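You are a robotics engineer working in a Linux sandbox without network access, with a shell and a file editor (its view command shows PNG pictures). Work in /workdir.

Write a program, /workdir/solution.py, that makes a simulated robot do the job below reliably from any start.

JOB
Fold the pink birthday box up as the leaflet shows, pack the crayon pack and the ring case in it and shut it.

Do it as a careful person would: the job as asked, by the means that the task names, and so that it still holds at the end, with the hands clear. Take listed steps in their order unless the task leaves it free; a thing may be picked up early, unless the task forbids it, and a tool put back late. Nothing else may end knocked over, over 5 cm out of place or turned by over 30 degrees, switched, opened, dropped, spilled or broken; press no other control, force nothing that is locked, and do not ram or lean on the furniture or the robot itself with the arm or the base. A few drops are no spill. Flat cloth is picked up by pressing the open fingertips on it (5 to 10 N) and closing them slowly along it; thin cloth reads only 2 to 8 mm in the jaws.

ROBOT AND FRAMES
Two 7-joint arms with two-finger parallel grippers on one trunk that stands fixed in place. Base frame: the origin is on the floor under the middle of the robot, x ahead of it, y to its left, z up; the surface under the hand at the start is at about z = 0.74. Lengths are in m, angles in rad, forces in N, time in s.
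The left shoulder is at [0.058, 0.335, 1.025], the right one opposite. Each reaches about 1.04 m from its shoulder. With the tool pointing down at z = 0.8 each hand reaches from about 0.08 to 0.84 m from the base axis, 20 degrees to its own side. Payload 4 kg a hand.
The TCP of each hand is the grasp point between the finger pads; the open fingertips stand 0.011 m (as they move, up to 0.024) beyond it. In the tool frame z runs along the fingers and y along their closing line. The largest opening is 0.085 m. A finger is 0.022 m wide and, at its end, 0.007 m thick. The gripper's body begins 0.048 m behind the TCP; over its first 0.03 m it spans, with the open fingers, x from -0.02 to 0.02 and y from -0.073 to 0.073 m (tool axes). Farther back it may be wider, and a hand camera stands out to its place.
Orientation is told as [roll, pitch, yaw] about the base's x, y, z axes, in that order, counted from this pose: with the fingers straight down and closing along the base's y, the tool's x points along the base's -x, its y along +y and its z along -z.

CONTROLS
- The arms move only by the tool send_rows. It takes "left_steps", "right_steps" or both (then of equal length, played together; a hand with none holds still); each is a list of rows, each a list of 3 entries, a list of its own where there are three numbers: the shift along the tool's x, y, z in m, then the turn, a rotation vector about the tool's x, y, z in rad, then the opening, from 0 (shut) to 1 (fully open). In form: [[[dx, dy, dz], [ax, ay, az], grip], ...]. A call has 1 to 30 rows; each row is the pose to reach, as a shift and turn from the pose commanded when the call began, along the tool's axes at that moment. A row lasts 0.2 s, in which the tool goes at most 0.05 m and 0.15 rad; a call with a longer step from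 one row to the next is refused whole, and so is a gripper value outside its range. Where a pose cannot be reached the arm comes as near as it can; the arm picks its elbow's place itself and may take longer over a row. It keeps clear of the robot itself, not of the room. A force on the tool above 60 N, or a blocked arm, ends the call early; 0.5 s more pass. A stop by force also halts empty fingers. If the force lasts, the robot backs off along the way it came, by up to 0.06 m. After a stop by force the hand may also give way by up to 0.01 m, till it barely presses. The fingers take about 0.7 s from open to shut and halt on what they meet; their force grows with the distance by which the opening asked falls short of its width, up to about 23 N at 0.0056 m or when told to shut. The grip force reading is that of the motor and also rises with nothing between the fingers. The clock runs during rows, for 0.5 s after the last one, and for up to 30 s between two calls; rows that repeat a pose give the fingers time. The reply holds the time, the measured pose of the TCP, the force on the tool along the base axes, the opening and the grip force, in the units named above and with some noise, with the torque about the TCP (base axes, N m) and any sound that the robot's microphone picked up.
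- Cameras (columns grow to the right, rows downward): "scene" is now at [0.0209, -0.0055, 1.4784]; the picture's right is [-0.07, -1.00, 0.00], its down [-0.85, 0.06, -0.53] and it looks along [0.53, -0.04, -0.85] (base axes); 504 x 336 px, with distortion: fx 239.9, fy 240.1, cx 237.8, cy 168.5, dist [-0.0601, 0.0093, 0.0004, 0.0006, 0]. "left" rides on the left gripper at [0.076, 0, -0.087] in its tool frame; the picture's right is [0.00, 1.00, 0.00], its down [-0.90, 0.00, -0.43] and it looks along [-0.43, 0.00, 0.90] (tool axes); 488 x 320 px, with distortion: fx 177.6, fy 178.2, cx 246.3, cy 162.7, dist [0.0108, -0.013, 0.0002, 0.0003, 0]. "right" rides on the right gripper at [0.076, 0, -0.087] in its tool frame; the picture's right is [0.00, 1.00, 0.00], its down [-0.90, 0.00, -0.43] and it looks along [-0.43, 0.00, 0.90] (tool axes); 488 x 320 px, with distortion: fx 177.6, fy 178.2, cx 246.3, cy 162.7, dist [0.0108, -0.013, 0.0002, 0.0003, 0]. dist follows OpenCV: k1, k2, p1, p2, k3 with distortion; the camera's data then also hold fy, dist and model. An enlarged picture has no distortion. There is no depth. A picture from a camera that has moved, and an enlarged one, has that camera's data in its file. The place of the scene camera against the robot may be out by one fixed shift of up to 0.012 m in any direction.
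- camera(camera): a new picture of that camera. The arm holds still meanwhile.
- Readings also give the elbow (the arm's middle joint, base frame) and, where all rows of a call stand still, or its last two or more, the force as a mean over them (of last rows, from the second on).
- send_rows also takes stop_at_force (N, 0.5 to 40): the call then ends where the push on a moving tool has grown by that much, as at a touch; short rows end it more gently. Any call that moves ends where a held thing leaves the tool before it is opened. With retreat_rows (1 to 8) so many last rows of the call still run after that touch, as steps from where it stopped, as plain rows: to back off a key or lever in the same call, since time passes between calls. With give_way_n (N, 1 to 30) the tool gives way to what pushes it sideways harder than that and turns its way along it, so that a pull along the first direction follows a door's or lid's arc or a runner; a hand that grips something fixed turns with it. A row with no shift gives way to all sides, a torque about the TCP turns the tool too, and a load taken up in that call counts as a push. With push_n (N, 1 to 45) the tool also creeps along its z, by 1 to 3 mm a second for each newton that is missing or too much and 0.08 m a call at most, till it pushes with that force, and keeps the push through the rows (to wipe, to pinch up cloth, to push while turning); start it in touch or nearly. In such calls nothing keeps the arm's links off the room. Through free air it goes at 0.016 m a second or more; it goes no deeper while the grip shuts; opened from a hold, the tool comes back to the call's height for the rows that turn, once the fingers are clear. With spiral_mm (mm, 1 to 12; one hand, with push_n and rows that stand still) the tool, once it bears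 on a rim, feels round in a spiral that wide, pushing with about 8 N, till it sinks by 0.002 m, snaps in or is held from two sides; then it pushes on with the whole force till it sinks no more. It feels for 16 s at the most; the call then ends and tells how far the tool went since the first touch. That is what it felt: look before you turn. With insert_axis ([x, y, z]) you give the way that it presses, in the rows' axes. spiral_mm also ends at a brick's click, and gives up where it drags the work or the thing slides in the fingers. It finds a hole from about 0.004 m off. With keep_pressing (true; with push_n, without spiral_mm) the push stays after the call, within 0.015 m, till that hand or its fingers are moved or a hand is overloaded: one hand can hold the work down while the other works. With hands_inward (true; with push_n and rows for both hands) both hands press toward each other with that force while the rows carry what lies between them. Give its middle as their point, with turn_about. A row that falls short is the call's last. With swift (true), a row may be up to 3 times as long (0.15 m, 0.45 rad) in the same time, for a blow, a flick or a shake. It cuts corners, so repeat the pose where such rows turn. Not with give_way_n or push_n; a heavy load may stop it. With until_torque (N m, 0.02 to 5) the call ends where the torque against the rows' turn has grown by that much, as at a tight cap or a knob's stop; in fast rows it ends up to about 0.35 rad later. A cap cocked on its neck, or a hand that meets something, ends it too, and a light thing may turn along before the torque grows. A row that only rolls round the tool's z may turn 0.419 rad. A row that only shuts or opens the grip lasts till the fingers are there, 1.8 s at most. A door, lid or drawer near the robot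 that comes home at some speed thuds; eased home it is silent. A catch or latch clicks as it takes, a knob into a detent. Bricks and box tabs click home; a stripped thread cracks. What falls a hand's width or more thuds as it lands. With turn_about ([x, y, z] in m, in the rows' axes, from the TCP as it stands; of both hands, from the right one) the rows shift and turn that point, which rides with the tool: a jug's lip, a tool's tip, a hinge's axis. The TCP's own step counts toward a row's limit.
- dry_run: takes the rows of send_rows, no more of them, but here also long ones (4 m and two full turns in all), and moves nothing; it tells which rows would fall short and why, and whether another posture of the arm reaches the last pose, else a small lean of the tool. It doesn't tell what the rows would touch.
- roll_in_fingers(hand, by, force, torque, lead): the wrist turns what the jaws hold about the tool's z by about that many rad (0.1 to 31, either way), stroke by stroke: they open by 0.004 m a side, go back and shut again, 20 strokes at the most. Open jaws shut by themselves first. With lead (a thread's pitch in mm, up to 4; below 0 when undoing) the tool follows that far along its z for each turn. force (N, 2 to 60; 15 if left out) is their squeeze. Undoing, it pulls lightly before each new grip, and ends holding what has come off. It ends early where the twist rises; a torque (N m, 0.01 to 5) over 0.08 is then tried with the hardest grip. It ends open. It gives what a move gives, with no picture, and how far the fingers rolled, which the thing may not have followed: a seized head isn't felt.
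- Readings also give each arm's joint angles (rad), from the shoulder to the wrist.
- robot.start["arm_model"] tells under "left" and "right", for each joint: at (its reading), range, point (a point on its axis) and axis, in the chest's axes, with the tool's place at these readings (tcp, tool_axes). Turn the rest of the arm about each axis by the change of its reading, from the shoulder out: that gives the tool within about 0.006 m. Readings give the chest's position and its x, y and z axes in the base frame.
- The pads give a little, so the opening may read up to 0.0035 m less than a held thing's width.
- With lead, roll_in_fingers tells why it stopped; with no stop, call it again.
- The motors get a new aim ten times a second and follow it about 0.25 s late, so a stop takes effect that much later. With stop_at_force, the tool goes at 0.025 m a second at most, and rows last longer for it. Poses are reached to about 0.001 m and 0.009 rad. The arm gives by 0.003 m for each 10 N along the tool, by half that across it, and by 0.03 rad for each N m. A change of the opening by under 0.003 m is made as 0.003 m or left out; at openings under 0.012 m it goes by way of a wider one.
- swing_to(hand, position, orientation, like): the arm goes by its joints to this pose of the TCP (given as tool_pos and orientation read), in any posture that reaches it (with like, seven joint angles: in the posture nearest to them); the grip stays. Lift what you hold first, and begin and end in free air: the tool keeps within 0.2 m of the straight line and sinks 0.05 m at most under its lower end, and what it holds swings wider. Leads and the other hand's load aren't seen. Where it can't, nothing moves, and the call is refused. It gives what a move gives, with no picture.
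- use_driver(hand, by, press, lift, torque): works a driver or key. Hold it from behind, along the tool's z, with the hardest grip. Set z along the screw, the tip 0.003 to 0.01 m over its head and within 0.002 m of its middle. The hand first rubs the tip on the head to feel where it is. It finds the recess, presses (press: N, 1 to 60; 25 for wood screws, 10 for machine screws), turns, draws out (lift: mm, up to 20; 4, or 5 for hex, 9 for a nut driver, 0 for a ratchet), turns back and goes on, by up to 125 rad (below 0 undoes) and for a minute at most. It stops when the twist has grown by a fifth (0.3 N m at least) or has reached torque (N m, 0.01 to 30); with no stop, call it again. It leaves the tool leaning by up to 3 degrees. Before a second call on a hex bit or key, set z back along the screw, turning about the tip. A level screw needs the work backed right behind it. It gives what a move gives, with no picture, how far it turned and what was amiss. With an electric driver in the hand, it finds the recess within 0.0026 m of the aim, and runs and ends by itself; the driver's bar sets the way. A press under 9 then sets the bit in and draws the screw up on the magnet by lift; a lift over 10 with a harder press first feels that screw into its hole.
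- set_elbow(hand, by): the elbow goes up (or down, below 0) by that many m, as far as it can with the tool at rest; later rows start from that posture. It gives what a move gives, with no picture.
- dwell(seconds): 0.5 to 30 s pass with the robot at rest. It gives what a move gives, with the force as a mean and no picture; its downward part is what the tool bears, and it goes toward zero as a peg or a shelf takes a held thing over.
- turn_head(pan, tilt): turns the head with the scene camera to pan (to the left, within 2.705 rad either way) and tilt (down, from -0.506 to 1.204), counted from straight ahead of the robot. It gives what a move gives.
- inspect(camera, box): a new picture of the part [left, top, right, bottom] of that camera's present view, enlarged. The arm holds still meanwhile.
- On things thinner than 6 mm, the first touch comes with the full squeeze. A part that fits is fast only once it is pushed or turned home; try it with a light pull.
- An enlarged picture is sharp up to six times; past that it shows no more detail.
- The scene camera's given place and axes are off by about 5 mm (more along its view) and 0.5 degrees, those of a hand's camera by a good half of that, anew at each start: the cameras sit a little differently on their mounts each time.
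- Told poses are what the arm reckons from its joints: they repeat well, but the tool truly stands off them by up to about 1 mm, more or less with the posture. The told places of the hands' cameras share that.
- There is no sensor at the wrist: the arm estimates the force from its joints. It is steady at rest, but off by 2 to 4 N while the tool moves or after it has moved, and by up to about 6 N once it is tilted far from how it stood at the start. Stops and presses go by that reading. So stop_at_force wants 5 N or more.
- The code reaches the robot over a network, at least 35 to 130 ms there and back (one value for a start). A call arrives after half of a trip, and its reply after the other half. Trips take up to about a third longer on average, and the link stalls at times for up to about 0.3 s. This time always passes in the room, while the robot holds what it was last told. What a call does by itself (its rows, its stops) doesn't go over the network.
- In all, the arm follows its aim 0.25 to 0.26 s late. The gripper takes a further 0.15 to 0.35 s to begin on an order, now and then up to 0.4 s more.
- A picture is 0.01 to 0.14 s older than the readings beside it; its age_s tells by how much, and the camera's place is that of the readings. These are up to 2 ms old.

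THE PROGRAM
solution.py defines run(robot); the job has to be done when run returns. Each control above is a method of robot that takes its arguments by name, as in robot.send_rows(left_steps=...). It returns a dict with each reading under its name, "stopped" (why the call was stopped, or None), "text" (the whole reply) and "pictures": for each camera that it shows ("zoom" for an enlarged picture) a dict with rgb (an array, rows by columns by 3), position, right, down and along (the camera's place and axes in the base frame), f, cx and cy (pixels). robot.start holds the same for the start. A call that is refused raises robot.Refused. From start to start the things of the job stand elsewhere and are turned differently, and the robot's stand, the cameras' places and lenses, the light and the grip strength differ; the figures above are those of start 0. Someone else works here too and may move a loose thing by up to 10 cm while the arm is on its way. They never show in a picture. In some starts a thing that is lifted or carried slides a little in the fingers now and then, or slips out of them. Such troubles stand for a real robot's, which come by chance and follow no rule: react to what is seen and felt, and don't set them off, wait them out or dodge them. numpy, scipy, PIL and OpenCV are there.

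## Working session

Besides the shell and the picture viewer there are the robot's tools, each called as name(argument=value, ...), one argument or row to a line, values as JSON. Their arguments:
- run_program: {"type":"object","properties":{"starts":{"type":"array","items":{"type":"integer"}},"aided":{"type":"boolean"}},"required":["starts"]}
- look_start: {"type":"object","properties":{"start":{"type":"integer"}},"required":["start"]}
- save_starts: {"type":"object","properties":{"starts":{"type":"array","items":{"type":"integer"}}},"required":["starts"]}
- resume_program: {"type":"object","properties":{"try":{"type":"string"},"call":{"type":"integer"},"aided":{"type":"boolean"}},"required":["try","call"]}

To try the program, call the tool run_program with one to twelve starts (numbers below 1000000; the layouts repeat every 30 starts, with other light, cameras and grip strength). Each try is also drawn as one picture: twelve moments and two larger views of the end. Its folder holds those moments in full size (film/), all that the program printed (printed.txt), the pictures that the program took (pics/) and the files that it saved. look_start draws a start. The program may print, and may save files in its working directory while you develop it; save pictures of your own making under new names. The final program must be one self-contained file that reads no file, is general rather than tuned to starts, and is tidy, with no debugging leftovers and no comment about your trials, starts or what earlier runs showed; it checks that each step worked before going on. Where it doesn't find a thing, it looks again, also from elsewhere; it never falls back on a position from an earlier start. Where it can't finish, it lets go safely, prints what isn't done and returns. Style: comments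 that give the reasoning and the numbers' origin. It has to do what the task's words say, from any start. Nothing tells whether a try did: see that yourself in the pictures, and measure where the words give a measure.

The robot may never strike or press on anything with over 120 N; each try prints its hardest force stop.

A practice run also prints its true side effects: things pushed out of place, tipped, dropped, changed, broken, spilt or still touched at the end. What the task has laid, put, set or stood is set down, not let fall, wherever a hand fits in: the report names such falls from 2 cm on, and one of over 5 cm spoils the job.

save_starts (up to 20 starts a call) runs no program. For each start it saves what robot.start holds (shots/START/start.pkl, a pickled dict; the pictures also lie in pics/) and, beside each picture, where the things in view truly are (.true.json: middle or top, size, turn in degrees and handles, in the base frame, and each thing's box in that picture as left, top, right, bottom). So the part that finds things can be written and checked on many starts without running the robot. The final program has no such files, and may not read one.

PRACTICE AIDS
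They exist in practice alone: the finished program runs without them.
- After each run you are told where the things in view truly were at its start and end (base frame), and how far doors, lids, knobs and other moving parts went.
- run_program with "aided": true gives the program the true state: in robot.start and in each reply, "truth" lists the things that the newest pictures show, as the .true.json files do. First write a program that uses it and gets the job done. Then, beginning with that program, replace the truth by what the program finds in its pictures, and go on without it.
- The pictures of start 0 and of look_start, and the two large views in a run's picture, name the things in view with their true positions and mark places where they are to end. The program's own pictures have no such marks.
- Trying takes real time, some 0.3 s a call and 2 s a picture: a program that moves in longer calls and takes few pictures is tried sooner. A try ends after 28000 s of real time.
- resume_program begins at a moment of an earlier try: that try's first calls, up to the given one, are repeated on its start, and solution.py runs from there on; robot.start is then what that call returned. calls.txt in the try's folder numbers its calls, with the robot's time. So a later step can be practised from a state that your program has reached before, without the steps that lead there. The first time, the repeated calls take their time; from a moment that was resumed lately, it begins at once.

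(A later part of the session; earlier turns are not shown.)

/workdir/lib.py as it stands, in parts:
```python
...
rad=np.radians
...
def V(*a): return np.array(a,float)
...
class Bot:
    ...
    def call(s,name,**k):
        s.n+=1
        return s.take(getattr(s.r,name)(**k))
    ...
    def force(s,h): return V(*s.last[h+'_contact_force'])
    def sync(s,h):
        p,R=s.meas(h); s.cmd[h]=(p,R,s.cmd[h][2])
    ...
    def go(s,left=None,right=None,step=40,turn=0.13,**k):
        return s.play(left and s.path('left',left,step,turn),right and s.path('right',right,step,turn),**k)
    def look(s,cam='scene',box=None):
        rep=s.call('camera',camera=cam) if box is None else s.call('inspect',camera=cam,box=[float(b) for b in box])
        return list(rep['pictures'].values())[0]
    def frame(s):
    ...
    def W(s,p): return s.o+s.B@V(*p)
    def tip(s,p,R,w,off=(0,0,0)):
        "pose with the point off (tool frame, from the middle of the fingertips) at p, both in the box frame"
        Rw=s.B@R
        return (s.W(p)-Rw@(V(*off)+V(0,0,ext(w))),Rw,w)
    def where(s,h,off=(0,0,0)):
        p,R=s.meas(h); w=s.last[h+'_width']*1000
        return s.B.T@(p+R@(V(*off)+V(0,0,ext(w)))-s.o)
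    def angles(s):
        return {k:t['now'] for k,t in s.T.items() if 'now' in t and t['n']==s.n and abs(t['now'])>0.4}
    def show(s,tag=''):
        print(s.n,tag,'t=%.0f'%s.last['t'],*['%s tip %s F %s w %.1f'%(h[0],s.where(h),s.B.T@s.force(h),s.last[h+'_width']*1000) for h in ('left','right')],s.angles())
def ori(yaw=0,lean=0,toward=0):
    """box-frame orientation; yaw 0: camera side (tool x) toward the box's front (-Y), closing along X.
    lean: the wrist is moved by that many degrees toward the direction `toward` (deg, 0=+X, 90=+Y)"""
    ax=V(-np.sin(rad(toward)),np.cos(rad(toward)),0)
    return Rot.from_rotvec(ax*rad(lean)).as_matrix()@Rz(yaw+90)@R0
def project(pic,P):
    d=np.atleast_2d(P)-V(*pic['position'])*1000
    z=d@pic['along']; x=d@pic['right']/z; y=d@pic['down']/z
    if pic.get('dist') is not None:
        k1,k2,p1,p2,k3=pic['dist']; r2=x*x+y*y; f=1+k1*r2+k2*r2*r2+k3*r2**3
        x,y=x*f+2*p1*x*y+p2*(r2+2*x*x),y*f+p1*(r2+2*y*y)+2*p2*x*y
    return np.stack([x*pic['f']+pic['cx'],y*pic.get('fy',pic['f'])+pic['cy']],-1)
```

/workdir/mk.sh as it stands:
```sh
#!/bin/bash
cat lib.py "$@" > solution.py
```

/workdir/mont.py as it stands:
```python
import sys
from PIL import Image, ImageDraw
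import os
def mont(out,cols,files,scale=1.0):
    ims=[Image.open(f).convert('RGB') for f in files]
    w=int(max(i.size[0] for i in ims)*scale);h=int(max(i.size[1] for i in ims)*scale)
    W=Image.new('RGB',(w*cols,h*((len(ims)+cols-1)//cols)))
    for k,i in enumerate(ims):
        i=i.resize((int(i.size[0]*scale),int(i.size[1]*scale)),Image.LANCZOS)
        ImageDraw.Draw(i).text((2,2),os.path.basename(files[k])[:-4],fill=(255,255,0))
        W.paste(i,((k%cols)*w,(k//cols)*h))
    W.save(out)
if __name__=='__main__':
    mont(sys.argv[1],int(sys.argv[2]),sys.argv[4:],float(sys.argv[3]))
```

View /workdir/v/r1.png

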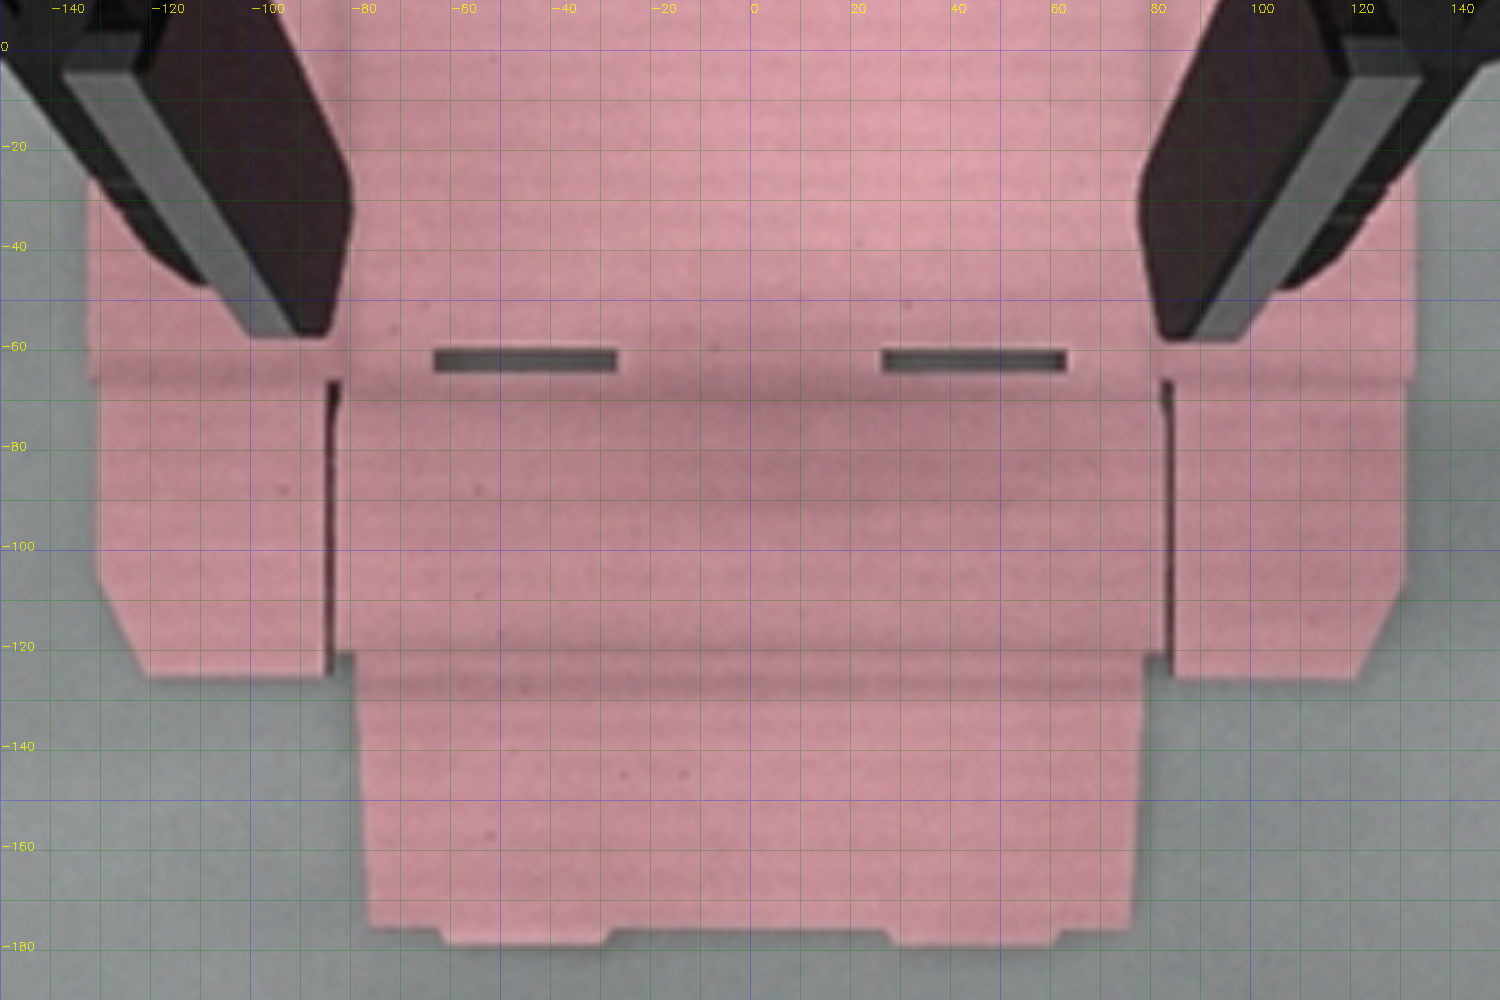

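View /workdir/v/r2.png

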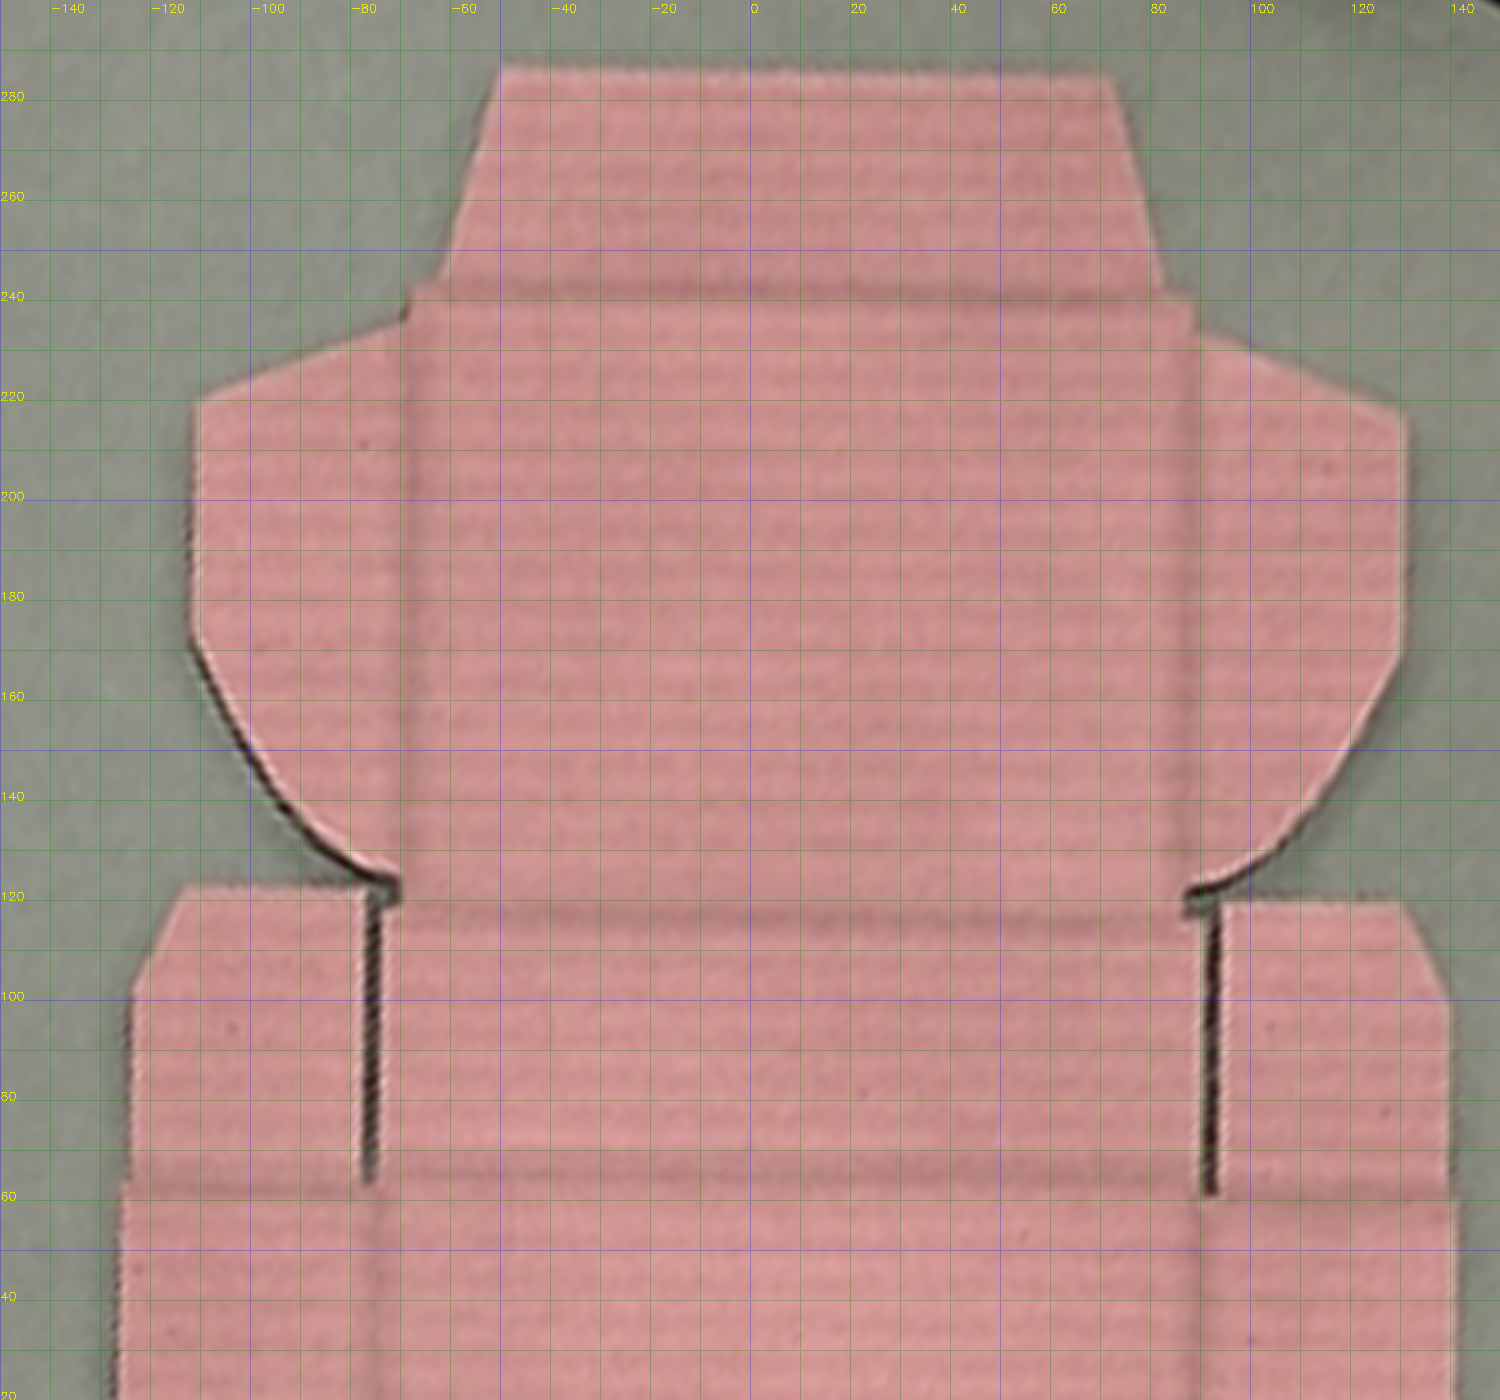

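```bash
cd /workdir; cat > e2.py <<'EOF'
def run(robot):
    b=Bot(robot); b.frame(); print(b.o,b.yaw)
    RL=ori(0,20,180); RR=ori(0,10,0)
    b.go(left=[b.tip([-40,0,60],RL,0)],right=[b.tip([150,0,60],RR,0)]); b.sync('left'); b.sync('right')
    oL=(0,7,0); oR=(0,7,0)
    b.go(left=[b.tip([-40,0,-3],RL,0,oL)],right=[b.tip([138,0,1.0],RR,0,oR)],step=15); b.show()
    print(b.where('left',oL),b.where('right',oR))
    for x in (135,133,132,131,130):
        b.go(right=[b.tip([x,0,1.0],RR,0,oR)]); b.show(x)
    def arc(a,r): return [81.5+r*np.cos(rad(a)),0,1.0+r*np.sin(rad(a))]
    for a in (3,6,10,15,20,30,40):
        b.go(right=[b.tip(arc(a,48.5),RR,0,oR)],step=3); b.show(a)
    b.look('scene',[200,100,330,200]); b.show()
    b.go(right=[b.tip([150,0,35],RR,0,oR)],step=10); b.show('rel')
    b.look('scene',[200,100,330,200]); b.show()
    b.call('dwell',seconds=5); b.show()
EOF
./mk.sh e2.py
```

```text
(no output)
```

run_program(
  starts=[26],
  aided=true,
)

```text
start 26: the program ran to its end; ended at 21 s after 18 calls; force stops 0; side effects: party box is still touched; picture: runs/005_start26/film.png
truly, at the start (base frame, m): pink birthday box middle [0.537, 0.013, 0.742], turned -95.0 degrees; crayon pack middle [0.508, -0.294, 0.748], turned 164.0 degrees; pink birthday box inside top [0.538, 0.013, 0.743], turned -95.0 degrees; ring case middle [0.579, 0.247, 0.753], turned 128.0 degrees; pink birthday box right side middle [0.527, -0.093, 0.742], turned to -0.0 degrees (shut 90.0, open 0.0); pink birthday box right front ear middle [0.435, -0.085, 0.742], turned to -0.0 degrees (shut 90.0, open 0.0); pink birthday box right back ear middle [0.619, -0.101, 0.742], turned to -0.0 degrees (shut 90.0, open 0.0); pink birthday box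 left front ear middle [0.454, 0.128, 0.742], turned to -0.0 degrees (shut 90.0, open 0.0); pink birthday box left side middle [0.546, 0.12, 0.742], turned to -0.0 degrees (shut 90.0, open 0.0); pink birthday box left back ear middle [0.638, 0.112, 0.742], turned to -0.0 degrees (shut 90.0, open 0.0); pink birthday box right lid wing middle [0.71, -0.099, 0.742], turned to -0.0 degrees (shut 90.0, open 0.0); pink birthday box front wall middle [0.445, 0.022, 0.742], turned to -0.1 degrees (shut 90.0, open 0.0); pink birthday box back wall middle [0.629, 0.005, 0.742], turned to -0.0 degrees (shut 90.0, open 0.0); pink birthday box wall top middle [0.416, 0.024, 0.742], turned to -0.0 degrees (shut 90.0, open 0.0); pink birthday box inner wall middle [0.388, 0.027, 0.742], turned to 0.0 degrees (shut 90.0, open 0.0); pink birthday box lid middle [0.715, -0.003, 0.742], turned to 0.1 degrees (shut 90.0, open 0.0)
truly, at the end (base frame, m): pink birthday box middle [0.537, 0.013, 0.741], turned -95.0 degrees; crayon pack middle [0.508, -0.294, 0.748], turned 164.0 degrees; pink birthday box inside top [0.539, 0.013, 0.743], turned -95.0 degrees; ring case middle [0.579, 0.247, 0.753], turned 128.0 degrees; pink birthday box left side middle [0.547, 0.12, 0.742], turned to 0.0 degrees (shut 90.0, open 0.0); pink birthday box right side middle [0.527, -0.094, 0.741], turned to 0.0 degrees (shut 90.0, open 0.0); pink birthday box back wall middle [0.629, 0.005, 0.741], turned to 0.0 degrees (shut 90.0, open 0.0); pink birthday box front wall middle [0.445, 0.021, 0.742], turned to 0.0 degrees (shut 90.0, open 0.0); pink birthday box left back ear middle [0.638, 0.111, 0.742], turned to 0.0 degrees (shut 90.0, open 0.0); pink birthday box left front ear middle [0.454, 0.128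, 0.742], turned to 0.0 degrees (shut 90.0, open 0.0); pink birthday box right front ear middle [0.435, -0.085, 0.742], turned to 0.0 degrees (shut 90.0, open 0.0); pink birthday box right back ear middle [0.619, -0.102, 0.742], turned to 0.0 degrees (shut 90.0, open 0.0); pink birthday box wall top middle [0.416, 0.024, 0.742], turned to 0.0 degrees (shut 90.0, open 0.0); pink birthday box inner wall middle [0.388, 0.026, 0.742], turned to 0.0 degrees (shut 90.0, open 0.0); pink birthday box lid middle [0.716, -0.003, 0.742], turned to 0.1 degrees (shut 90.0, open 0.0); pink birthday box left lid wing middle [0.727, 0.092, 0.742], turned to -0.0 degrees (shut 90.0, open 0.0)
truly, parts that move: pink birthday box right side turns from 90 (shut) to 0 (open) degrees: -0 at the start, -0 to -0 on the way, 0 at the end; pink birthday box right front ear turns from 90 (shut) to 0 (open) degrees: -0 at the start, -0 to -0 on the way, 0 at the end; pink birthday box right back ear turns from 90 (shut) to 0 (open) degrees: -0 at the start, -0 to -0 on the way, 0 at the end; pink birthday box left front ear turns from 90 (shut) to 0 (open) degrees: -0 at the start, -0 to -0 on the way, 0 at the end; pink birthday box left side turns from 90 (shut) to 0 (open) degrees: -0 at the start, -0 to -0 on the way, 0 at the end; pink birthday box left back ear turns from 90 (shut) to 0 (open) degrees: -0 at the start, -0 to -0 on the way, 0 at the end; pink birthday box right lid wing turns from 90 (shut) to 0 (open) degrees: -0 at the start, -0 to -0 on the way, -0 at the end; pink birthday box front wall turns from 90 (shut) to 0 (open) degrees: -0.1 at the start, -0.1 to 0 on the way, 0 at the end
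[537.  13. 740.] -95.25780916895471
2  t=4 l tip [-34.4   0.4   3.1] F [-2.7 -1.7  7.3] w 0.0 r tip [144.2  -0.7   0.5] F [ 2.2 -0.8  4.7] w 0.0 {}
[-41.    0.4   0.7] [137.3  -0.7   1.7]
3 135 t=4 l tip [-34.4   0.4   3.1] F [-2.2 -1.8  7.4] w 0.0 r tip [141.8   0.3   0.6] F [ 3.5 -0.6  3.5] w 0.0 {}
4 133 t=5 l tip [-34.3   0.4   3.1] F [-2.5 -1.7  7.4] w 0.0 r tip [139.2  -0.2   0.5] F [ 1.1 -0.3  0.5] w 0.0 {}
5 132 t=6 l tip [-34.3   0.4   3.1] F [-2.4 -1.8  7.3] w 0.0 r tip [139.6   0.    0.3] F [ 3.1 -0.3  2.2] w 0.0 {}
6 131 t=7 l tip [-34.3   0.4   3.1] F [-2.5 -1.7  7.2] w 0.0 r tip [138.6   0.1   0.6] F [3.6 0.  2.4] w 0.0 {}
7 130 t=7 l tip [-34.3   0.5   3.1] F [-2.4 -1.8  7.2] w 0.0 r tip [137.4  -0.    0.6] F [3.4 1.  2.1] w 0.0 {}
8 3 t=8 l tip [-34.3   0.5   3.1] F [-2.2 -1.7  6.9] w 0.0 r tip [136.   -0.6   2.8] F [1.3 0.1 0.4] w 0.0 {}
9 6 t=9 l tip [-34.3   0.5   3.1] F [-2.2 -2.   7.2] w 0.0 r tip [136.2  -0.6   5.2] F [ 2.1  0.5 -0.2] w 0.0 {}
10 10 t=10 l tip [-34.2   0.5   3.1] F [-2.1 -1.5  7. ] w 0.0 r tip [136.    0.3   8.9] F [1.5 0.7 1.7] w 0.0 {}
11 15 t=11 l tip [-34.2   0.5   3.1] F [-2.1 -1.9  7.1] w 0.0 r tip [134.7  -0.   12.8] F [2.1 0.9 0.7] w 0.0 {}
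12 20 t=12 l tip [-34.2   0.5   3.1] F [-2.  -1.8  7.1] w 0.0 r tip [133.2  -0.3  17.5] F [ 1.7  1.  -0.3] w 0.0 {}
13 30 t=13 l tip [-34.2   0.5   3.1] F [-2.1 -1.7  7.1] w 0.0 r tip [129.7  -0.8  24.2] F [ 0.7  1.3 -0.4] w 0.0 {}
14 40 t=14 l tip [-34.2   0.6   3.1] F [-2.2 -1.7  7.1] w 0.0 r tip [125.   -0.4  31.8] F [1.4 1.1 0.6] w 0.0 {}
15  t=14 l tip [-34.2   0.6   3.1] F [-2.2 -1.7  7.1] w 0.0 r tip [125.   -0.4  31.8] F [1.4 1.1 0.6] w 0.0 {}
16 rel t=15 l tip [-34.1   0.7   3.2] F [-2.2 -1.6  7.1] w 0.0 r tip [156.2  -0.8  34.5] F [0.1 0.5 0.7] w 0.0 {}
17  t=15 l tip [-34.1   0.7   3.2] F [-2.2 -1.6  7.1] w 0.0 r tip [156.2  -0.8  34.5] F [0.1 0.5 0.7] w 0.0 {}
18  t=21 l tip [-34.    0.7   3.2] F [-2.1 -1.4  6.9] w 0.0 r tip [156.3  -0.7  34.2] F [-0.3  0.8  0.8] w 0.0 {}
```

```bash
cd /workdir; cat > e3.py <<'EOF'
def run(robot):
    b=Bot(robot); b.frame(); print(b.o,b.yaw)
    RL=ori(0,20,180); RR=ori(0,10,0)
    oL=(0,7,0); oR=(0,7,0)
    def zoom(cam,p,half):
        pic=b.look(cam); u,v=project(pic,b.W(p))[0]
        return b.look(cam,[u-half*1.5,v-half,u+half*1.5,v+half])
    # right hand horizontal in front of scene cam? use left camera instead
    b.go(left=[b.tip([-60,0,170],ori(-60,55,200),85)],right=[b.tip([30,0,100],ori(-90),0)]); b.show()
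    zoom('left',[30,0,130],41)
    zoom('left',[30,0,150],90)
    b.go(right=[b.tip([30,0,100],ori(0),0)]); b.show()
    zoom('left',[30,0,130],41)
    zoom('left',[30,0,150],90)
    b.go(left=[b.tip([-80,0,160],RL,0)],right=[b.tip([150,0,160],RR,0)])
    b.go(left=[b.tip([-40,0,60],RL,0)],right=[b.tip([150,0,60],RR,0)]); b.sync('left'); b.sync('right')
    b.go(left=[b.tip([-40,0,-8],RL,0,oL)],right=[b.tip([138,0,1.0],RR,0,oR)],step=15); b.show()
    for x in (132,130,128,127,126,125,124):
        b.go(right=[b.tip([x,0,1.0],RR,0,oR)]); b.show(x)
    zoom('right',[133,0,2],27)
    def arc(a,r): return [81.5+r*np.cos(rad(a)),0,1.0+r*np.sin(rad(a))]
    for a in (3,6,10,15,20,30,40):
        b.go(right=[b.tip(arc(a,43),RR,0,oR)],step=3); b.show(a)
    b.look('scene',[200,100,330,200]); b.show()
    b.go(right=[b.tip([150,0,35],RR,0,oR)],step=10); b.show('rel')
    b.look('scene',[200,100,330,200]); b.show()
    b.call('dwell',seconds=5); b.show()
EOF
./mk.sh e3.py
```

```text
(no output)
```

run_program(
  starts=[26],
  aided=true,
)

```text
start 26: the program ran to its end; ended at 32 s after 33 calls; force stops 0; side effects: party box is still touched; picture: runs/006_start26/film.png
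truly, at the start (base frame, m): pink birthday box middle [0.537, 0.013, 0.742], turned -95.0 degrees; crayon pack middle [0.508, -0.294, 0.748], turned 164.0 degrees; pink birthday box inside top [0.538, 0.013, 0.743], turned -95.0 degrees; ring case middle [0.579, 0.247, 0.753], turned 128.0 degrees; pink birthday box right side middle [0.527, -0.093, 0.742], turned to -0.0 degrees (shut 90.0, open 0.0); pink birthday box right front ear middle [0.435, -0.085, 0.742], turned to -0.0 degrees (shut 90.0, open 0.0); pink birthday box right back ear middle [0.619, -0.101, 0.742], turned to -0.0 degrees (shut 90.0, open 0.0); pink birthday box left front ear middle [0.454, 0.128, 0.742], turned to -0.0 degrees (shut 90.0, open 0.0); pink birthday box left side middle [0.546, 0.12, 0.742], turned to -0.0 degrees (shut 90.0, open 0.0); pink birthday box left back ear middle [0.638, 0.112, 0.742], turned to -0.0 degrees (shut 90.0, open 0.0); pink birthday box right lid wing middle [0.71, -0.099, 0.742], turned to -0.0 degrees (shut 90.0, open 0.0); pink birthday box front wall middle [0.445, 0.022, 0.742], turned to -0.1 degrees (shut 90.0, open 0.0); pink birthday box back wall middle [0.629, 0.005, 0.742], turned to -0.0 degrees (shut 90.0, open 0.0); pink birthday box wall top middle [0.416, 0.024, 0.742], turned to -0.0 degrees (shut 90.0, open 0.0); pink birthday box inner wall middle [0.388, 0.027, 0.742], turned to 0.0 degrees (shut 90.0, open 0.0); pink birthday box lid middle [0.715, -0.003, 0.742], turned to 0.1 degrees (shut 90.0, open 0.0)
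truly, at the end (base frame, m): pink birthday box middle [0.537, 0.013, 0.741], turned -95.0 degrees; crayon pack middle [0.508, -0.294, 0.748], turned 164.0 degrees; pink birthday box inside top [0.539, 0.013, 0.743], turned -95.0 degrees; ring case middle [0.579, 0.247, 0.753], turned 128.0 degrees; pink birthday box left side middle [0.547, 0.12, 0.741], turned to 0.0 degrees (shut 90.0, open 0.0); pink birthday box right side middle [0.528, -0.094, 0.741], turned to 0.0 degrees (shut 90.0, open 0.0); pink birthday box back wall middle [0.629, 0.005, 0.741], turned to 0.0 degrees (shut 90.0, open 0.0); pink birthday box front wall middle [0.445, 0.021, 0.742], turned to 0.0 degrees (shut 90.0, open 0.0); pink birthday box left back ear middle [0.638, 0.111, 0.741], turned to 0.0 degrees (shut 90.0, open 0.0); pink birthday box left front ear middle [0.455, 0.128, 0.742], turned to 0.0 degrees (shut 90.0, open 0.0); pink birthday box right front ear middle [0.435, -0.086, 0.742], turned to 0.0 degrees (shut 90.0, open 0.0); pink birthday box right back ear middle [0.619, -0.102, 0.742], turned to 0.1 degrees (shut 90.0, open 0.0); pink birthday box wall top middle [0.416, 0.024, 0.742], turned to 0.0 degrees (shut 90.0, open 0.0); pink birthday box inner wall middle [0.388, 0.026, 0.742], turned to 0.0 degrees (shut 90.0, open 0.0); pink birthday box lid middle [0.716, -0.003, 0.742], turned to -0.0 degrees (shut 90.0, open 0.0); pink birthday box left lid wing middle [0.727, 0.092, 0.742], turned to -0.0 degrees (shut 90.0, open 0.0)
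truly, parts that move: pink birthday box right side turns from 90 (shut) to 0 (open) degrees: -0 at the start, -0 to -0 on the way, 0 at the end; pink birthday box right front ear turns from 90 (shut) to 0 (open) degrees: -0 at the start, -0 to -0 on the way, 0 at the end; pink birthday box right back ear turns from 90 (shut) to 0 (open) degrees: -0 at the start, -0 to 0.1 on the way, 0.1 at the end; pink birthday box left front ear turns from 90 (shut) to 0 (open) degrees: -0 at the start, -0 to -0 on the way, 0 at the end; pink birthday box left side turns from 90 (shut) to 0 (open) degrees: -0 at the start, -0 to -0 on the way, 0 at the end; pink birthday box left back ear turns from 90 (shut) to 0 (open) degrees: -0 at the start, -0 to -0 on the way, 0 at the end; pink birthday box right lid wing turns from 90 (shut) to 0 (open) degrees: -0 at the start, -0 to -0 on the way, -0 at the end; pink birthday box front wall turns from 90 (shut) to 0 (open) degrees: -0.1 at the start, -0.1 to 0 on the way, 0 at the end
[537.  13. 740.] -95.25780916895471
1  t=4 l tip [-60.    0.1 170.1] F [-0.5 -0.1 -0.7] w 85.3 r tip [29.6  0.2 99.7] F [0.6 1.4 1.3] w 0.0 {}
6  t=8 l tip [-60.    0.2 170.1] F [-0.2 -0.  -0.7] w 85.3 r tip [ 30.4   0.5 100.6] F [ 1.   1.6 -0.5] w 0.0 {}
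13  t=13 l tip [-34.2   1.    2.7] F [-5.4 -3.1 16.1] w 0.0 r tip [144.3  -0.    0.5] F [ 1.5 -0.2  1.8] w 0.0 {}
14 132 t=14 l tip [-34.2   1.    2.7] F [-5.5 -3.1 16.2] w 0.0 r tip [138.4   0.    0.6] F [2.4 0.4 2.1] w 0.0 {}
15 130 t=15 l tip [-34.2   1.    2.7] F [-5.5 -3.4 16.1] w 0.0 r tip [136.2   0.8   2.2] F [2.9 1.9 3.6] w 0.0 {}
16 128 t=15 l tip [-34.2   1.    2.7] F [-5.6 -3.4 15.9] w 0.0 r tip [134.5   1.    2.4] F [2.2 1.  3.1] w 0.0 {}
17 127 t=16 l tip [-34.1   1.    2.7] F [-5.8 -3.4 16.4] w 0.0 r tip [134.    0.9   2.4] F [2.5 1.7 3.7] w 0.0 {}
18 126 t=17 l tip [-34.1   1.    2.7] F [-5.6 -3.2 16. ] w 0.0 r tip [132.8   1.2   2.6] F [2.9 1.5 4.6] w 0.0 {}
19 125 t=18 l tip [-34.1   1.    2.7] F [-5.4 -3.  16.2] w 0.0 r tip [132.5   1.    2.5] F [2.7 1.7 4.2] w 0.0 {}
20 124 t=18 l tip [-34.1   1.    2.7] F [-5.4 -3.2 16.1] w 0.0 r tip [131.3   1.    2.6] F [2.8 1.4 4.1] w 0.0 {}
23 3 t=19 l tip [-34.1   1.    2.7] F [-5.3 -3.3 16. ] w 0.0 r tip [130.    0.5   3.1] F [1.3 0.7 2.2] w 0.0 {}
24 6 t=20 l tip [-34.1   1.    2.7] F [-5.4 -2.9 16. ] w 0.0 r tip [130.    0.3   5.4] F [1.6 0.2 0.9] w 0.0 {}
25 10 t=21 l tip [-34.1   1.    2.7] F [-5.2 -3.3 15.9] w 0.0 r tip [130.    0.    7.6] F [1.3 0.8 1.6] w 0.0 {}
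26 15 t=22 l tip [-34.1   1.    2.7] F [-5.1 -3.  16.1] w 0.0 r tip [129.    0.3  11.9] F [1.5 0.9 0.7] w 0.0 {}
27 20 t=23 l tip [-34.    1.    2.7] F [-5.3 -2.9 16.2] w 0.0 r tip [128.2   0.4  15.7] F [0.  1.  0.7] w 0.0 {}
28 30 t=24 l tip [-34.    1.    2.7] F [-5.3 -3.1 16.2] w 0.0 r tip [124.7   0.4  22.5] F [ 0.5  0.8 -0.4] w 0.0 {}
29 40 t=25 l tip [-34.    1.1   2.7] F [-5.3 -2.9 16. ] w 0.0 r tip [120.8   0.8  28.7] F [0.6 0.5 0.1] w 0.0 {}
30  t=25 l tip [-34.    1.1   2.7] F [-5.3 -2.9 16. ] w 0.0 r tip [120.8   0.8  28.7] F [0.6 0.5 0.1] w 0.0 {}
31 rel t=27 l tip [-33.9   1.1   2.7] F [-5.4 -3.1 16.3] w 0.0 r tip [156.    0.4  34.7] F [1.7 0.9 0.4] w 0.0 {}
32  t=27 l tip [-33.9   1.1   2.7] F [-5.4 -3.1 16.3] w 0.0 r tip [156.    0.4  34.7] F [1.7 0.9 0.4] w 0.0 {}
33  t=32 l tip [-33.8   1.1   2.7] F [-5.  -2.9 15.9] w 0.0 r tip [156.1   0.2  34.7] F [1.5 0.3 0.6] w 0.0 {}
```

```bash
cd /workdir; ls runs/006_start26/pics/*zoom.png; python3 mont.py v/m.png 3 1.2 runs/006_start26/pics/*zoom.png
```

```text
runs/006_start26/pics/003_zoom.png
runs/006_start26/pics/005_zoom.png
runs/006_start26/pics/009_zoom.png
runs/006_start26/pics/011_zoom.png
runs/006_start26/pics/025_zoom.png
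runs/006_start26/pics/034_zoom.png
runs/006_start26/pics/036_zoom.png
```

View /workdir/v/m.png

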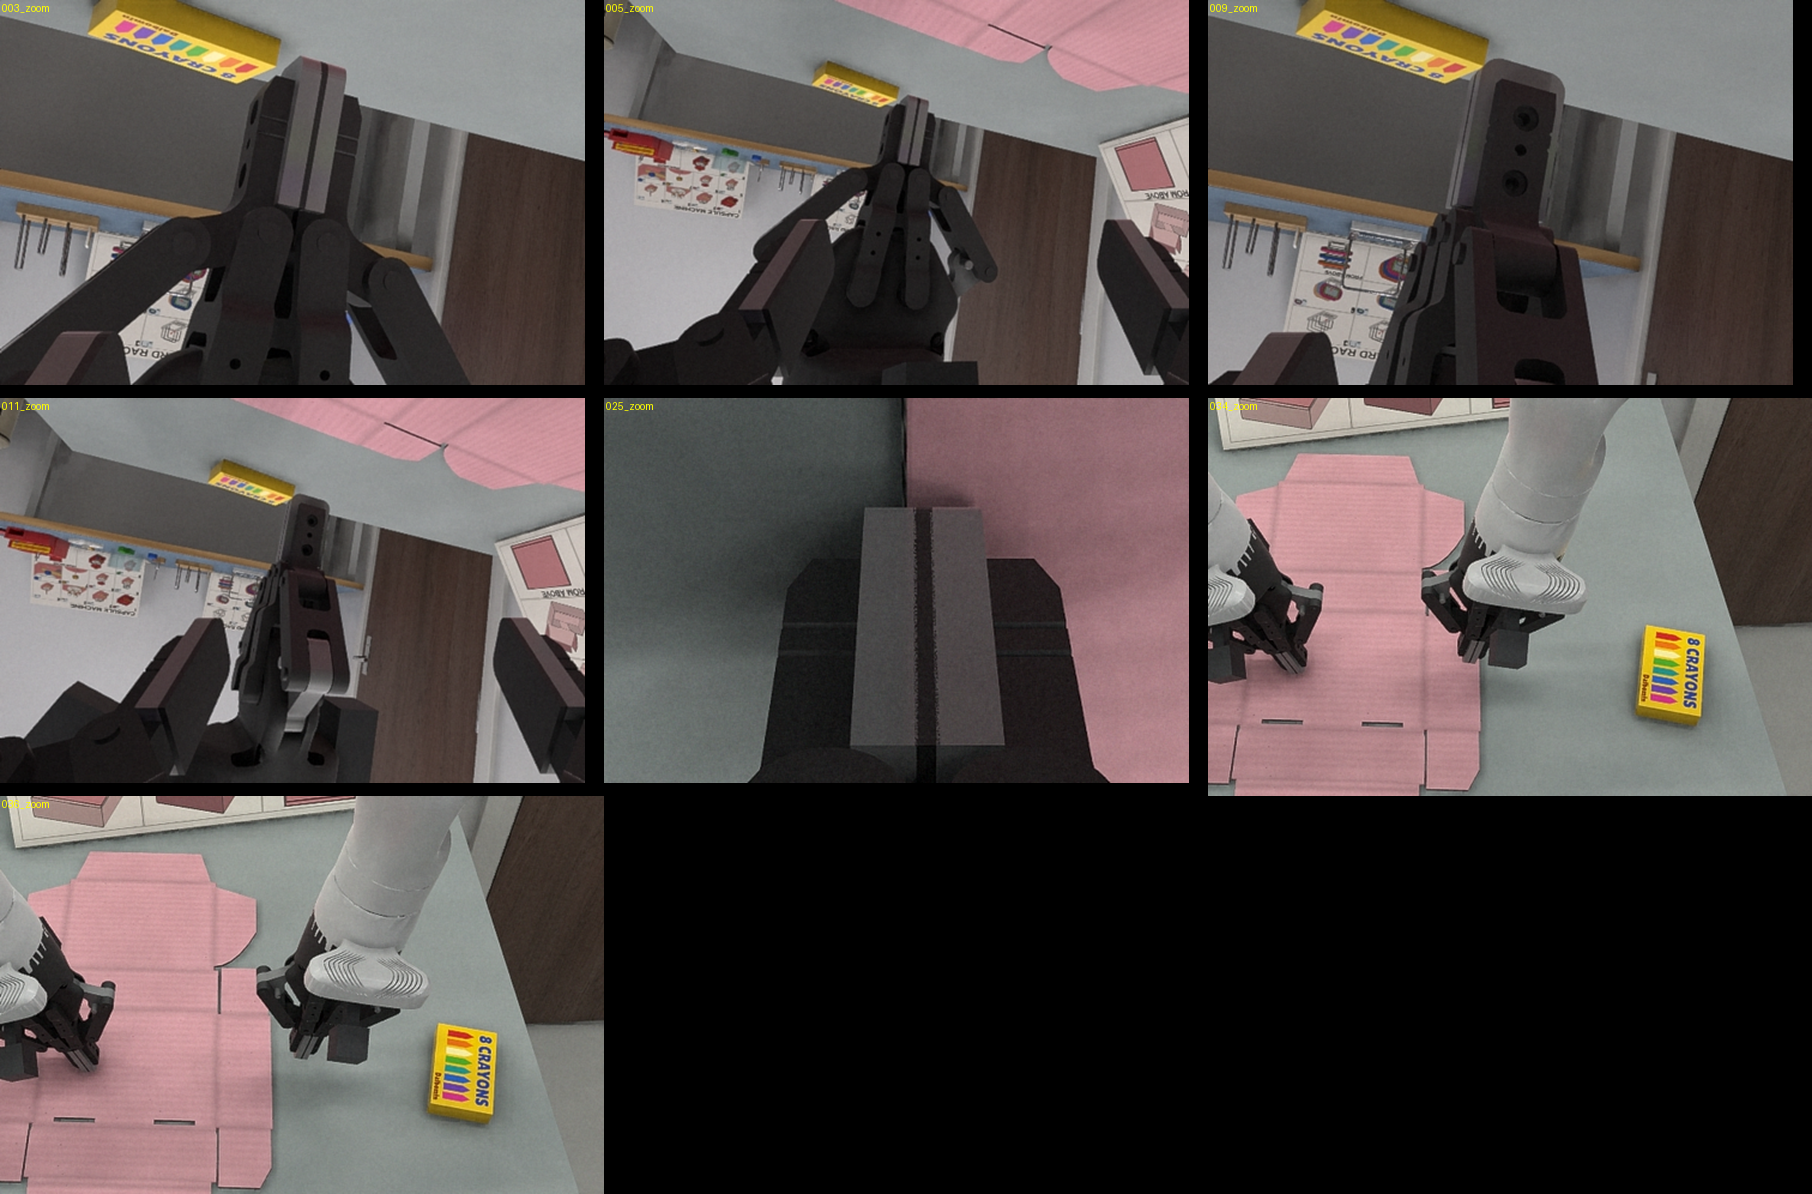

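```bash
cd /workdir; cat > e4.py <<'EOF'
def run(robot):
    b=Bot(robot); b.frame(); print(b.o,b.yaw)
    RL=ori(0,20,180); oL=(0,7,0)
    b.go(left=[b.tip([-40,0,60],RL,0)],right=[b.tip([150,0,60],ori(),0)]); b.sync('left'); b.sync('right')
    b.go(left=[b.tip([-40,0,-8],RL,0,oL)],step=15)
    def sh(tag,o): print(b.n,tag,b.where('right',o),b.B.T@b.force('right'),b.where('left')[0].round(1),b.angles())
    for name,RR,w,oR in (('vert',ori(0),0,(0,7,0)),('in5',ori(0,-5,0),0,(0,7,0)),('open',ori(0,4,0),85,(0,-42.6,0))):
        print(name)
        b.go(right=[b.tip([150,0,40],RR,w,oR)]); b.sync('right')
        b.go(right=[b.tip([138,0,-0.5],RR,w,oR)],step=15)
        for x in (133,131,129,127):
            b.go(right=[b.tip([x,0,-.5],RR,w,oR)]); sh(x,oR)
        def arc(a,r): return [81.5+r*np.cos(rad(a)),0,0.5+r*np.sin(rad(a))]
        for a in (3,6,10,20,30,40):
            b.go(right=[b.tip(arc(a,46),RR,w,oR)],step=3); sh(a,oR)
        b.look('scene',[200,100,330,200]); sh('pic',oR)
        b.go(right=[b.tip([150,0,35],RR,w,oR)],step=10); sh('rel',oR)
        b.look('scene',[200,100,330,200]); sh('pic',oR)
        if b.T['right side']['now']>5: break
    b.call('dwell',seconds=5); b.show()
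EOF
./mk.sh e4.py
```

```text
(no output)
```

run_program(
  starts=[26],
  aided=true,
)

```text
start 26: the program ran to its end; ended at 47 s after 48 calls; force stops 0; side effects: party box is still touched; picture: runs/007_start26/film.png
truly, at the start (base frame, m): pink birthday box middle [0.537, 0.013, 0.742], turned -95.0 degrees; crayon pack middle [0.508, -0.294, 0.748], turned 164.0 degrees; pink birthday box inside top [0.538, 0.013, 0.743], turned -95.0 degrees; ring case middle [0.579, 0.247, 0.753], turned 128.0 degrees; pink birthday box right side middle [0.527, -0.093, 0.742], turned to -0.0 degrees (shut 90.0, open 0.0); pink birthday box right front ear middle [0.435, -0.085, 0.742], turned to -0.0 degrees (shut 90.0, open 0.0); pink birthday box right back ear middle [0.619, -0.101, 0.742], turned to -0.0 degrees (shut 90.0, open 0.0); pink birthday box left front ear middle [0.454, 0.128, 0.742], turned to -0.0 degrees (shut 90.0, open 0.0); pink birthday box left side middle [0.546, 0.12, 0.742], turned to -0.0 degrees (shut 90.0, open 0.0); pink birthday box left back ear middle [0.638, 0.112, 0.742], turned to -0.0 degrees (shut 90.0, open 0.0); pink birthday box right lid wing middle [0.71, -0.099, 0.742], turned to -0.0 degrees (shut 90.0, open 0.0); pink birthday box front wall middle [0.445, 0.022, 0.742], turned to -0.1 degrees (shut 90.0, open 0.0); pink birthday box back wall middle [0.629, 0.005, 0.742], turned to -0.0 degrees (shut 90.0, open 0.0); pink birthday box wall top middle [0.416, 0.024, 0.742], turned to -0.0 degrees (shut 90.0, open 0.0); pink birthday box inner wall middle [0.388, 0.027, 0.742], turned to 0.0 degrees (shut 90.0, open 0.0); pink birthday box lid middle [0.715, -0.003, 0.742], turned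 to 0.1 degrees (shut 90.0, open 0.0)
truly, at the end (base frame, m): pink birthday box middle [0.537, 0.013, 0.741], turned -95.0 degrees; crayon pack middle [0.508, -0.294, 0.748], turned 164.0 degrees; pink birthday box inside top [0.539, 0.013, 0.743], turned -95.0 degrees; ring case middle [0.579, 0.247, 0.753], turned 128.0 degrees; pink birthday box right side middle [0.528, -0.093, 0.747], turned to 12.3 degrees (shut 90.0, open 0.0); pink birthday box left side middle [0.547, 0.12, 0.741], turned to 0.1 degrees (shut 90.0, open 0.0); pink birthday box right front ear middle [0.436, -0.085, 0.747], turned to -0.0 degrees (shut 90.0, open 0.0); pink birthday box right back ear middle [0.619, -0.101, 0.747], turned to 0.0 degrees (shut 90.0, open 0.0); pink birthday box back wall middle [0.629, 0.005, 0.741], turned to 0.0 degrees (shut 90.0, open 0.0); pink birthday box front wall middle [0.446, 0.021, 0.742], turned to 0.0 degrees (shut 90.0, open 0.0); pink birthday box left back ear middle [0.638, 0.111, 0.742], turned to 0.0 degrees (shut 90.0, open 0.0); pink birthday box left front ear middle [0.455, 0.128, 0.742], turned to 0.0 degrees (shut 90.0, open 0.0); pink birthday box wall top middle [0.417, 0.024, 0.742], turned to 0.0 degrees (shut 90.0, open 0.0); pink birthday box inner wall middle [0.388, 0.026, 0.742], turned to 0.0 degrees (shut 90.0, open 0.0); pink birthday box lid middle [0.716, -0.003, 0.742], turned to -0.0 degrees (shut 90.0, open 0.0); pink birthday box right lid wing middle [0.71, -0.099, 0.742], turned to -0.0 degrees (shut 90.0, open 0.0)
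truly, parts that move: pink birthday box right side turns from 90 (shut) to 0 (open) degrees: -0 at the start, -0 to 36.3 on the way, 12.3 at the end; pink birthday box right front ear turns from 90 (shut) to 0 (open) degrees: -0 at the start, -0 to -0 on the way, -0 at the end; pink birthday box right back ear turns from 90 (shut) to 0 (open) degrees: -0 at the start, -0 to -0 on the way, 0 at the end; pink birthday box left front ear turns from 90 (shut) to 0 (open) degrees: -0 at the start, -0 to -0 on the way, 0 at the end; pink birthday box left side turns from 90 (shut) to 0 (open) degrees: -0 at the start, -0 to 0.1 on the way, 0.1 at the end; pink birthday box left back ear turns from 90 (shut) to 0 (open) degrees: -0 at the start, -0 to -0 on the way, 0 at the end; pink birthday box right lid wing turns from 90 (shut) to 0 (open) degrees: -0 at the start, -0 to -0 on the way, -0 at the end; pink birthday box front wall turns from 90 (shut) to 0 (open) degrees: -0.1 at the start, -0.1 to 0.1 on the way, 0 at the end
[537.  13. 740.] -95.25780916895471
vert
5 133 [134.2   0.3  -0.1] [2.2 1.2 4.5] -34.3 {}
6 131 [131.5   0.8  -0.1] [2.4 1.8 3.3] -34.3 {}
7 129 [131.4   0.8  -0.1] [4.6 1.4 4. ] -34.3 {}
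8 127 [131.2   0.9  -0.1] [7.  0.9 4.6] -34.3 {}
9 3 [131.1   0.9   0.8] [ 5.4  1.3 -0.2] -34.3 {'right side': 1.1}
10 6 [131.1   0.8   3.3] [ 5.1  1.9 -0.6] -34.3 {'right side': 3.8}
11 10 [130.4   1.1   6.2] [ 6.2  1.8 -1.5] -34.3 {'right side': 7.0}
12 20 [124.8   0.1  15.4] [1.2 1.4 0.6] -34.3 {}
13 30 [121.4   0.3  23.6] [1.9 1.9 0.3] -34.3 {}
14 40 [116.3   0.4  30.3] [1.7 2.  0.4] -34.2 {}
15 pic [116.3   0.4  30.3] [1.7 2.  0.4] -34.2 {}
16 rel [149.8   0.2  35.1] [1.5 0.6 1.1] -34.2 {}
17 pic [149.8   0.2  35.1] [1.5 0.6 1.1] -34.2 {}
in5
20 133 [133.4  -0.5  -0.2] [3.3 2.2 3.4] -34.0 {}
21 131 [131.9  -0.5  -0.3] [3.8 2.  3.6] -34.0 {}
22 129 [131.6  -0.5  -0.4] [6.8 1.6 4.2] -34.1 {}
23 127 [131.4  -0.7  -0.3] [9.6 1.2 4.9] -34.0 {}
24 3 [131.4  -0.4   1.4] [7.7 2.  0.1] -34.0 {'right side': 2.0}
25 6 [131.   -0.5   3.2] [6.7 2.8 0. ] -34.0 {'right side': 4.0}
26 10 [130.8  -0.6   6.2] [ 7.7  2.1 -1.4] -34.0 {'right side': 7.4}
27 20 [129.2  -0.4  13.4] [ 7.9  1.2 -2.1] -34.1 {'right side': 15.1}
28 30 [120.8  -1.   23.2] [0.6 1.5 0.2] -33.9 {}
29 40 [116.2  -0.6  29.6] [1.3 1.  0.8] -33.9 {}
30 pic [116.2  -0.6  29.6] [1.3 1.  0.8] -33.9 {}
31 rel [149.6  -0.6  35. ] [1.1 2.  0.9] -33.9 {}
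32 pic [149.6  -0.6  35. ] [1.1 2.  0.9] -33.9 {}
open
35 133 [133.8  -0.4   0.5] [2.5 1.4 0.7] -33.7 {}
36 131 [132.5   0.4   0.4] [2.9 0.9 2.2] -33.7 {}
37 129 [132.4   0.4   0.4] [5.9 0.9 1.9] -33.7 {}
38 127 [132.3   0.4   0.5] [8.6 0.5 2.6] -33.7 {}
39 3 [132.2   0.3   2.1] [9.3 0.9 0.5] -33.7 {'right side': 1.8}
40 6 [131.9   0.2   4.9] [ 9.   0.6 -0.2] -33.7 {'right side': 5.0}
41 10 [131.4   0.3   7.5] [ 8.6  2.3 -0.3] -33.7 {'right side': 8.1}
42 20 [129.8   0.2  15.2] [ 7.7  1.1 -0.7] -33.7 {'right side': 16.9}
43 30 [126.6   0.2  22.6] [10.5  0.5  0.4] -33.7 {'right side': 25.8}
44 40 [122.    0.3  30.6] [ 9.3 -0.5  2. ] -33.7 {'right side': 36.3}
45 pic [122.    0.3  30.6] [ 9.3 -0.5  2. ] -33.7 {'right side': 36.3}
46 rel [149.9  -0.2  36.2] [1.2 1.1 0.5] -33.7 {'right side': 12.3}
47 pic [149.9  -0.2  36.2] [1.2 1.1 0.5] -33.7 {'right side': 12.3}
48  t=47 l tip [-33.6   0.9   2.5] F [-3.5 -2.2 15.4] w 0.0 r tip [107.4  -0.2  38.8] F [1.4 0.8 0.4] w 85.3 {'right side': 12.3}
```

```bash
cd /workdir; cat > e5.py <<'EOF'
def run(robot):
    b=Bot(robot); b.frame(); print(b.o,b.yaw)
    RL=ori(0,30,180); oL=(0,7,0)
    b.go(left=[b.tip([-50,0,60],RL,0)],right=[b.tip([150,0,60],ori(),0)]); b.sync('left'); b.sync('right')
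    b.go(left=[b.tip([-50,0,-10],RL,0,oL)],step=15)
    def sh(tag,o): print(b.n,tag,b.where('right',o),b.B.T@b.force('right'),b.where('left')[0].round(1),b.angles())
    RR,w,oR=ori(0,8,0),45,(0,-22.5,0)
    b.go(right=[b.tip([150,0,40],RR,w,oR)]); b.sync('right')
    b.go(right=[b.tip([138,0,0],RR,w,oR)],step=15)
    def arc(a,r): return [81.5+r*np.cos(rad(a)),0,0.5+r*np.sin(rad(a))]
    b.go(right=[b.tip(arc(a,46),RR,w,oR) for a in (0,0,0,3,6,10,15,20,25,30,35,40,45,50)],step=5); sh('lift',oR)
    b.go(right=[b.tip([150,0,40],RR,w,oR)],step=10); sh('rel',oR)
    RR,w,oR=ori(0,15,0),0,(0,7,0)
    b.go(right=[b.tip([160,0,50],RR,w,oR),b.tip([145,0,10],RR,w,oR)])
    b.look('scene')
    b.go(right=[b.tip([125,0,10],RR,w,oR),b.tip([110,0,25],RR,w,oR)],step=8); sh('in',oR)
    for a in (80,90,100,110,120,130,140,150):
        p=V(81.5+38*np.cos(rad(a))+1.5*np.sin(rad(a)),0,1.5+38*np.sin(rad(a))-1.5*np.cos(rad(a)))
        b.go(right=[b.tip(p,RR,w,oR)],step=8); sh(a,oR)
        a-=45
        p=V(81.5+38*np.cos(rad(a))+1.5*np.sin(rad(a)),0,1.5+38*np.sin(rad(a))-1.5*np.cos(rad(a)))
        b.go(right=[b.tip(p+V(8,0,0),RR,w,oR)],step=8); sh('  rel',oR)
    b.look('scene',[200,100,330,200])
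    b.call('dwell',seconds=20); b.show()
EOF
./mk.sh e5.py
```

```text
(no output)
```

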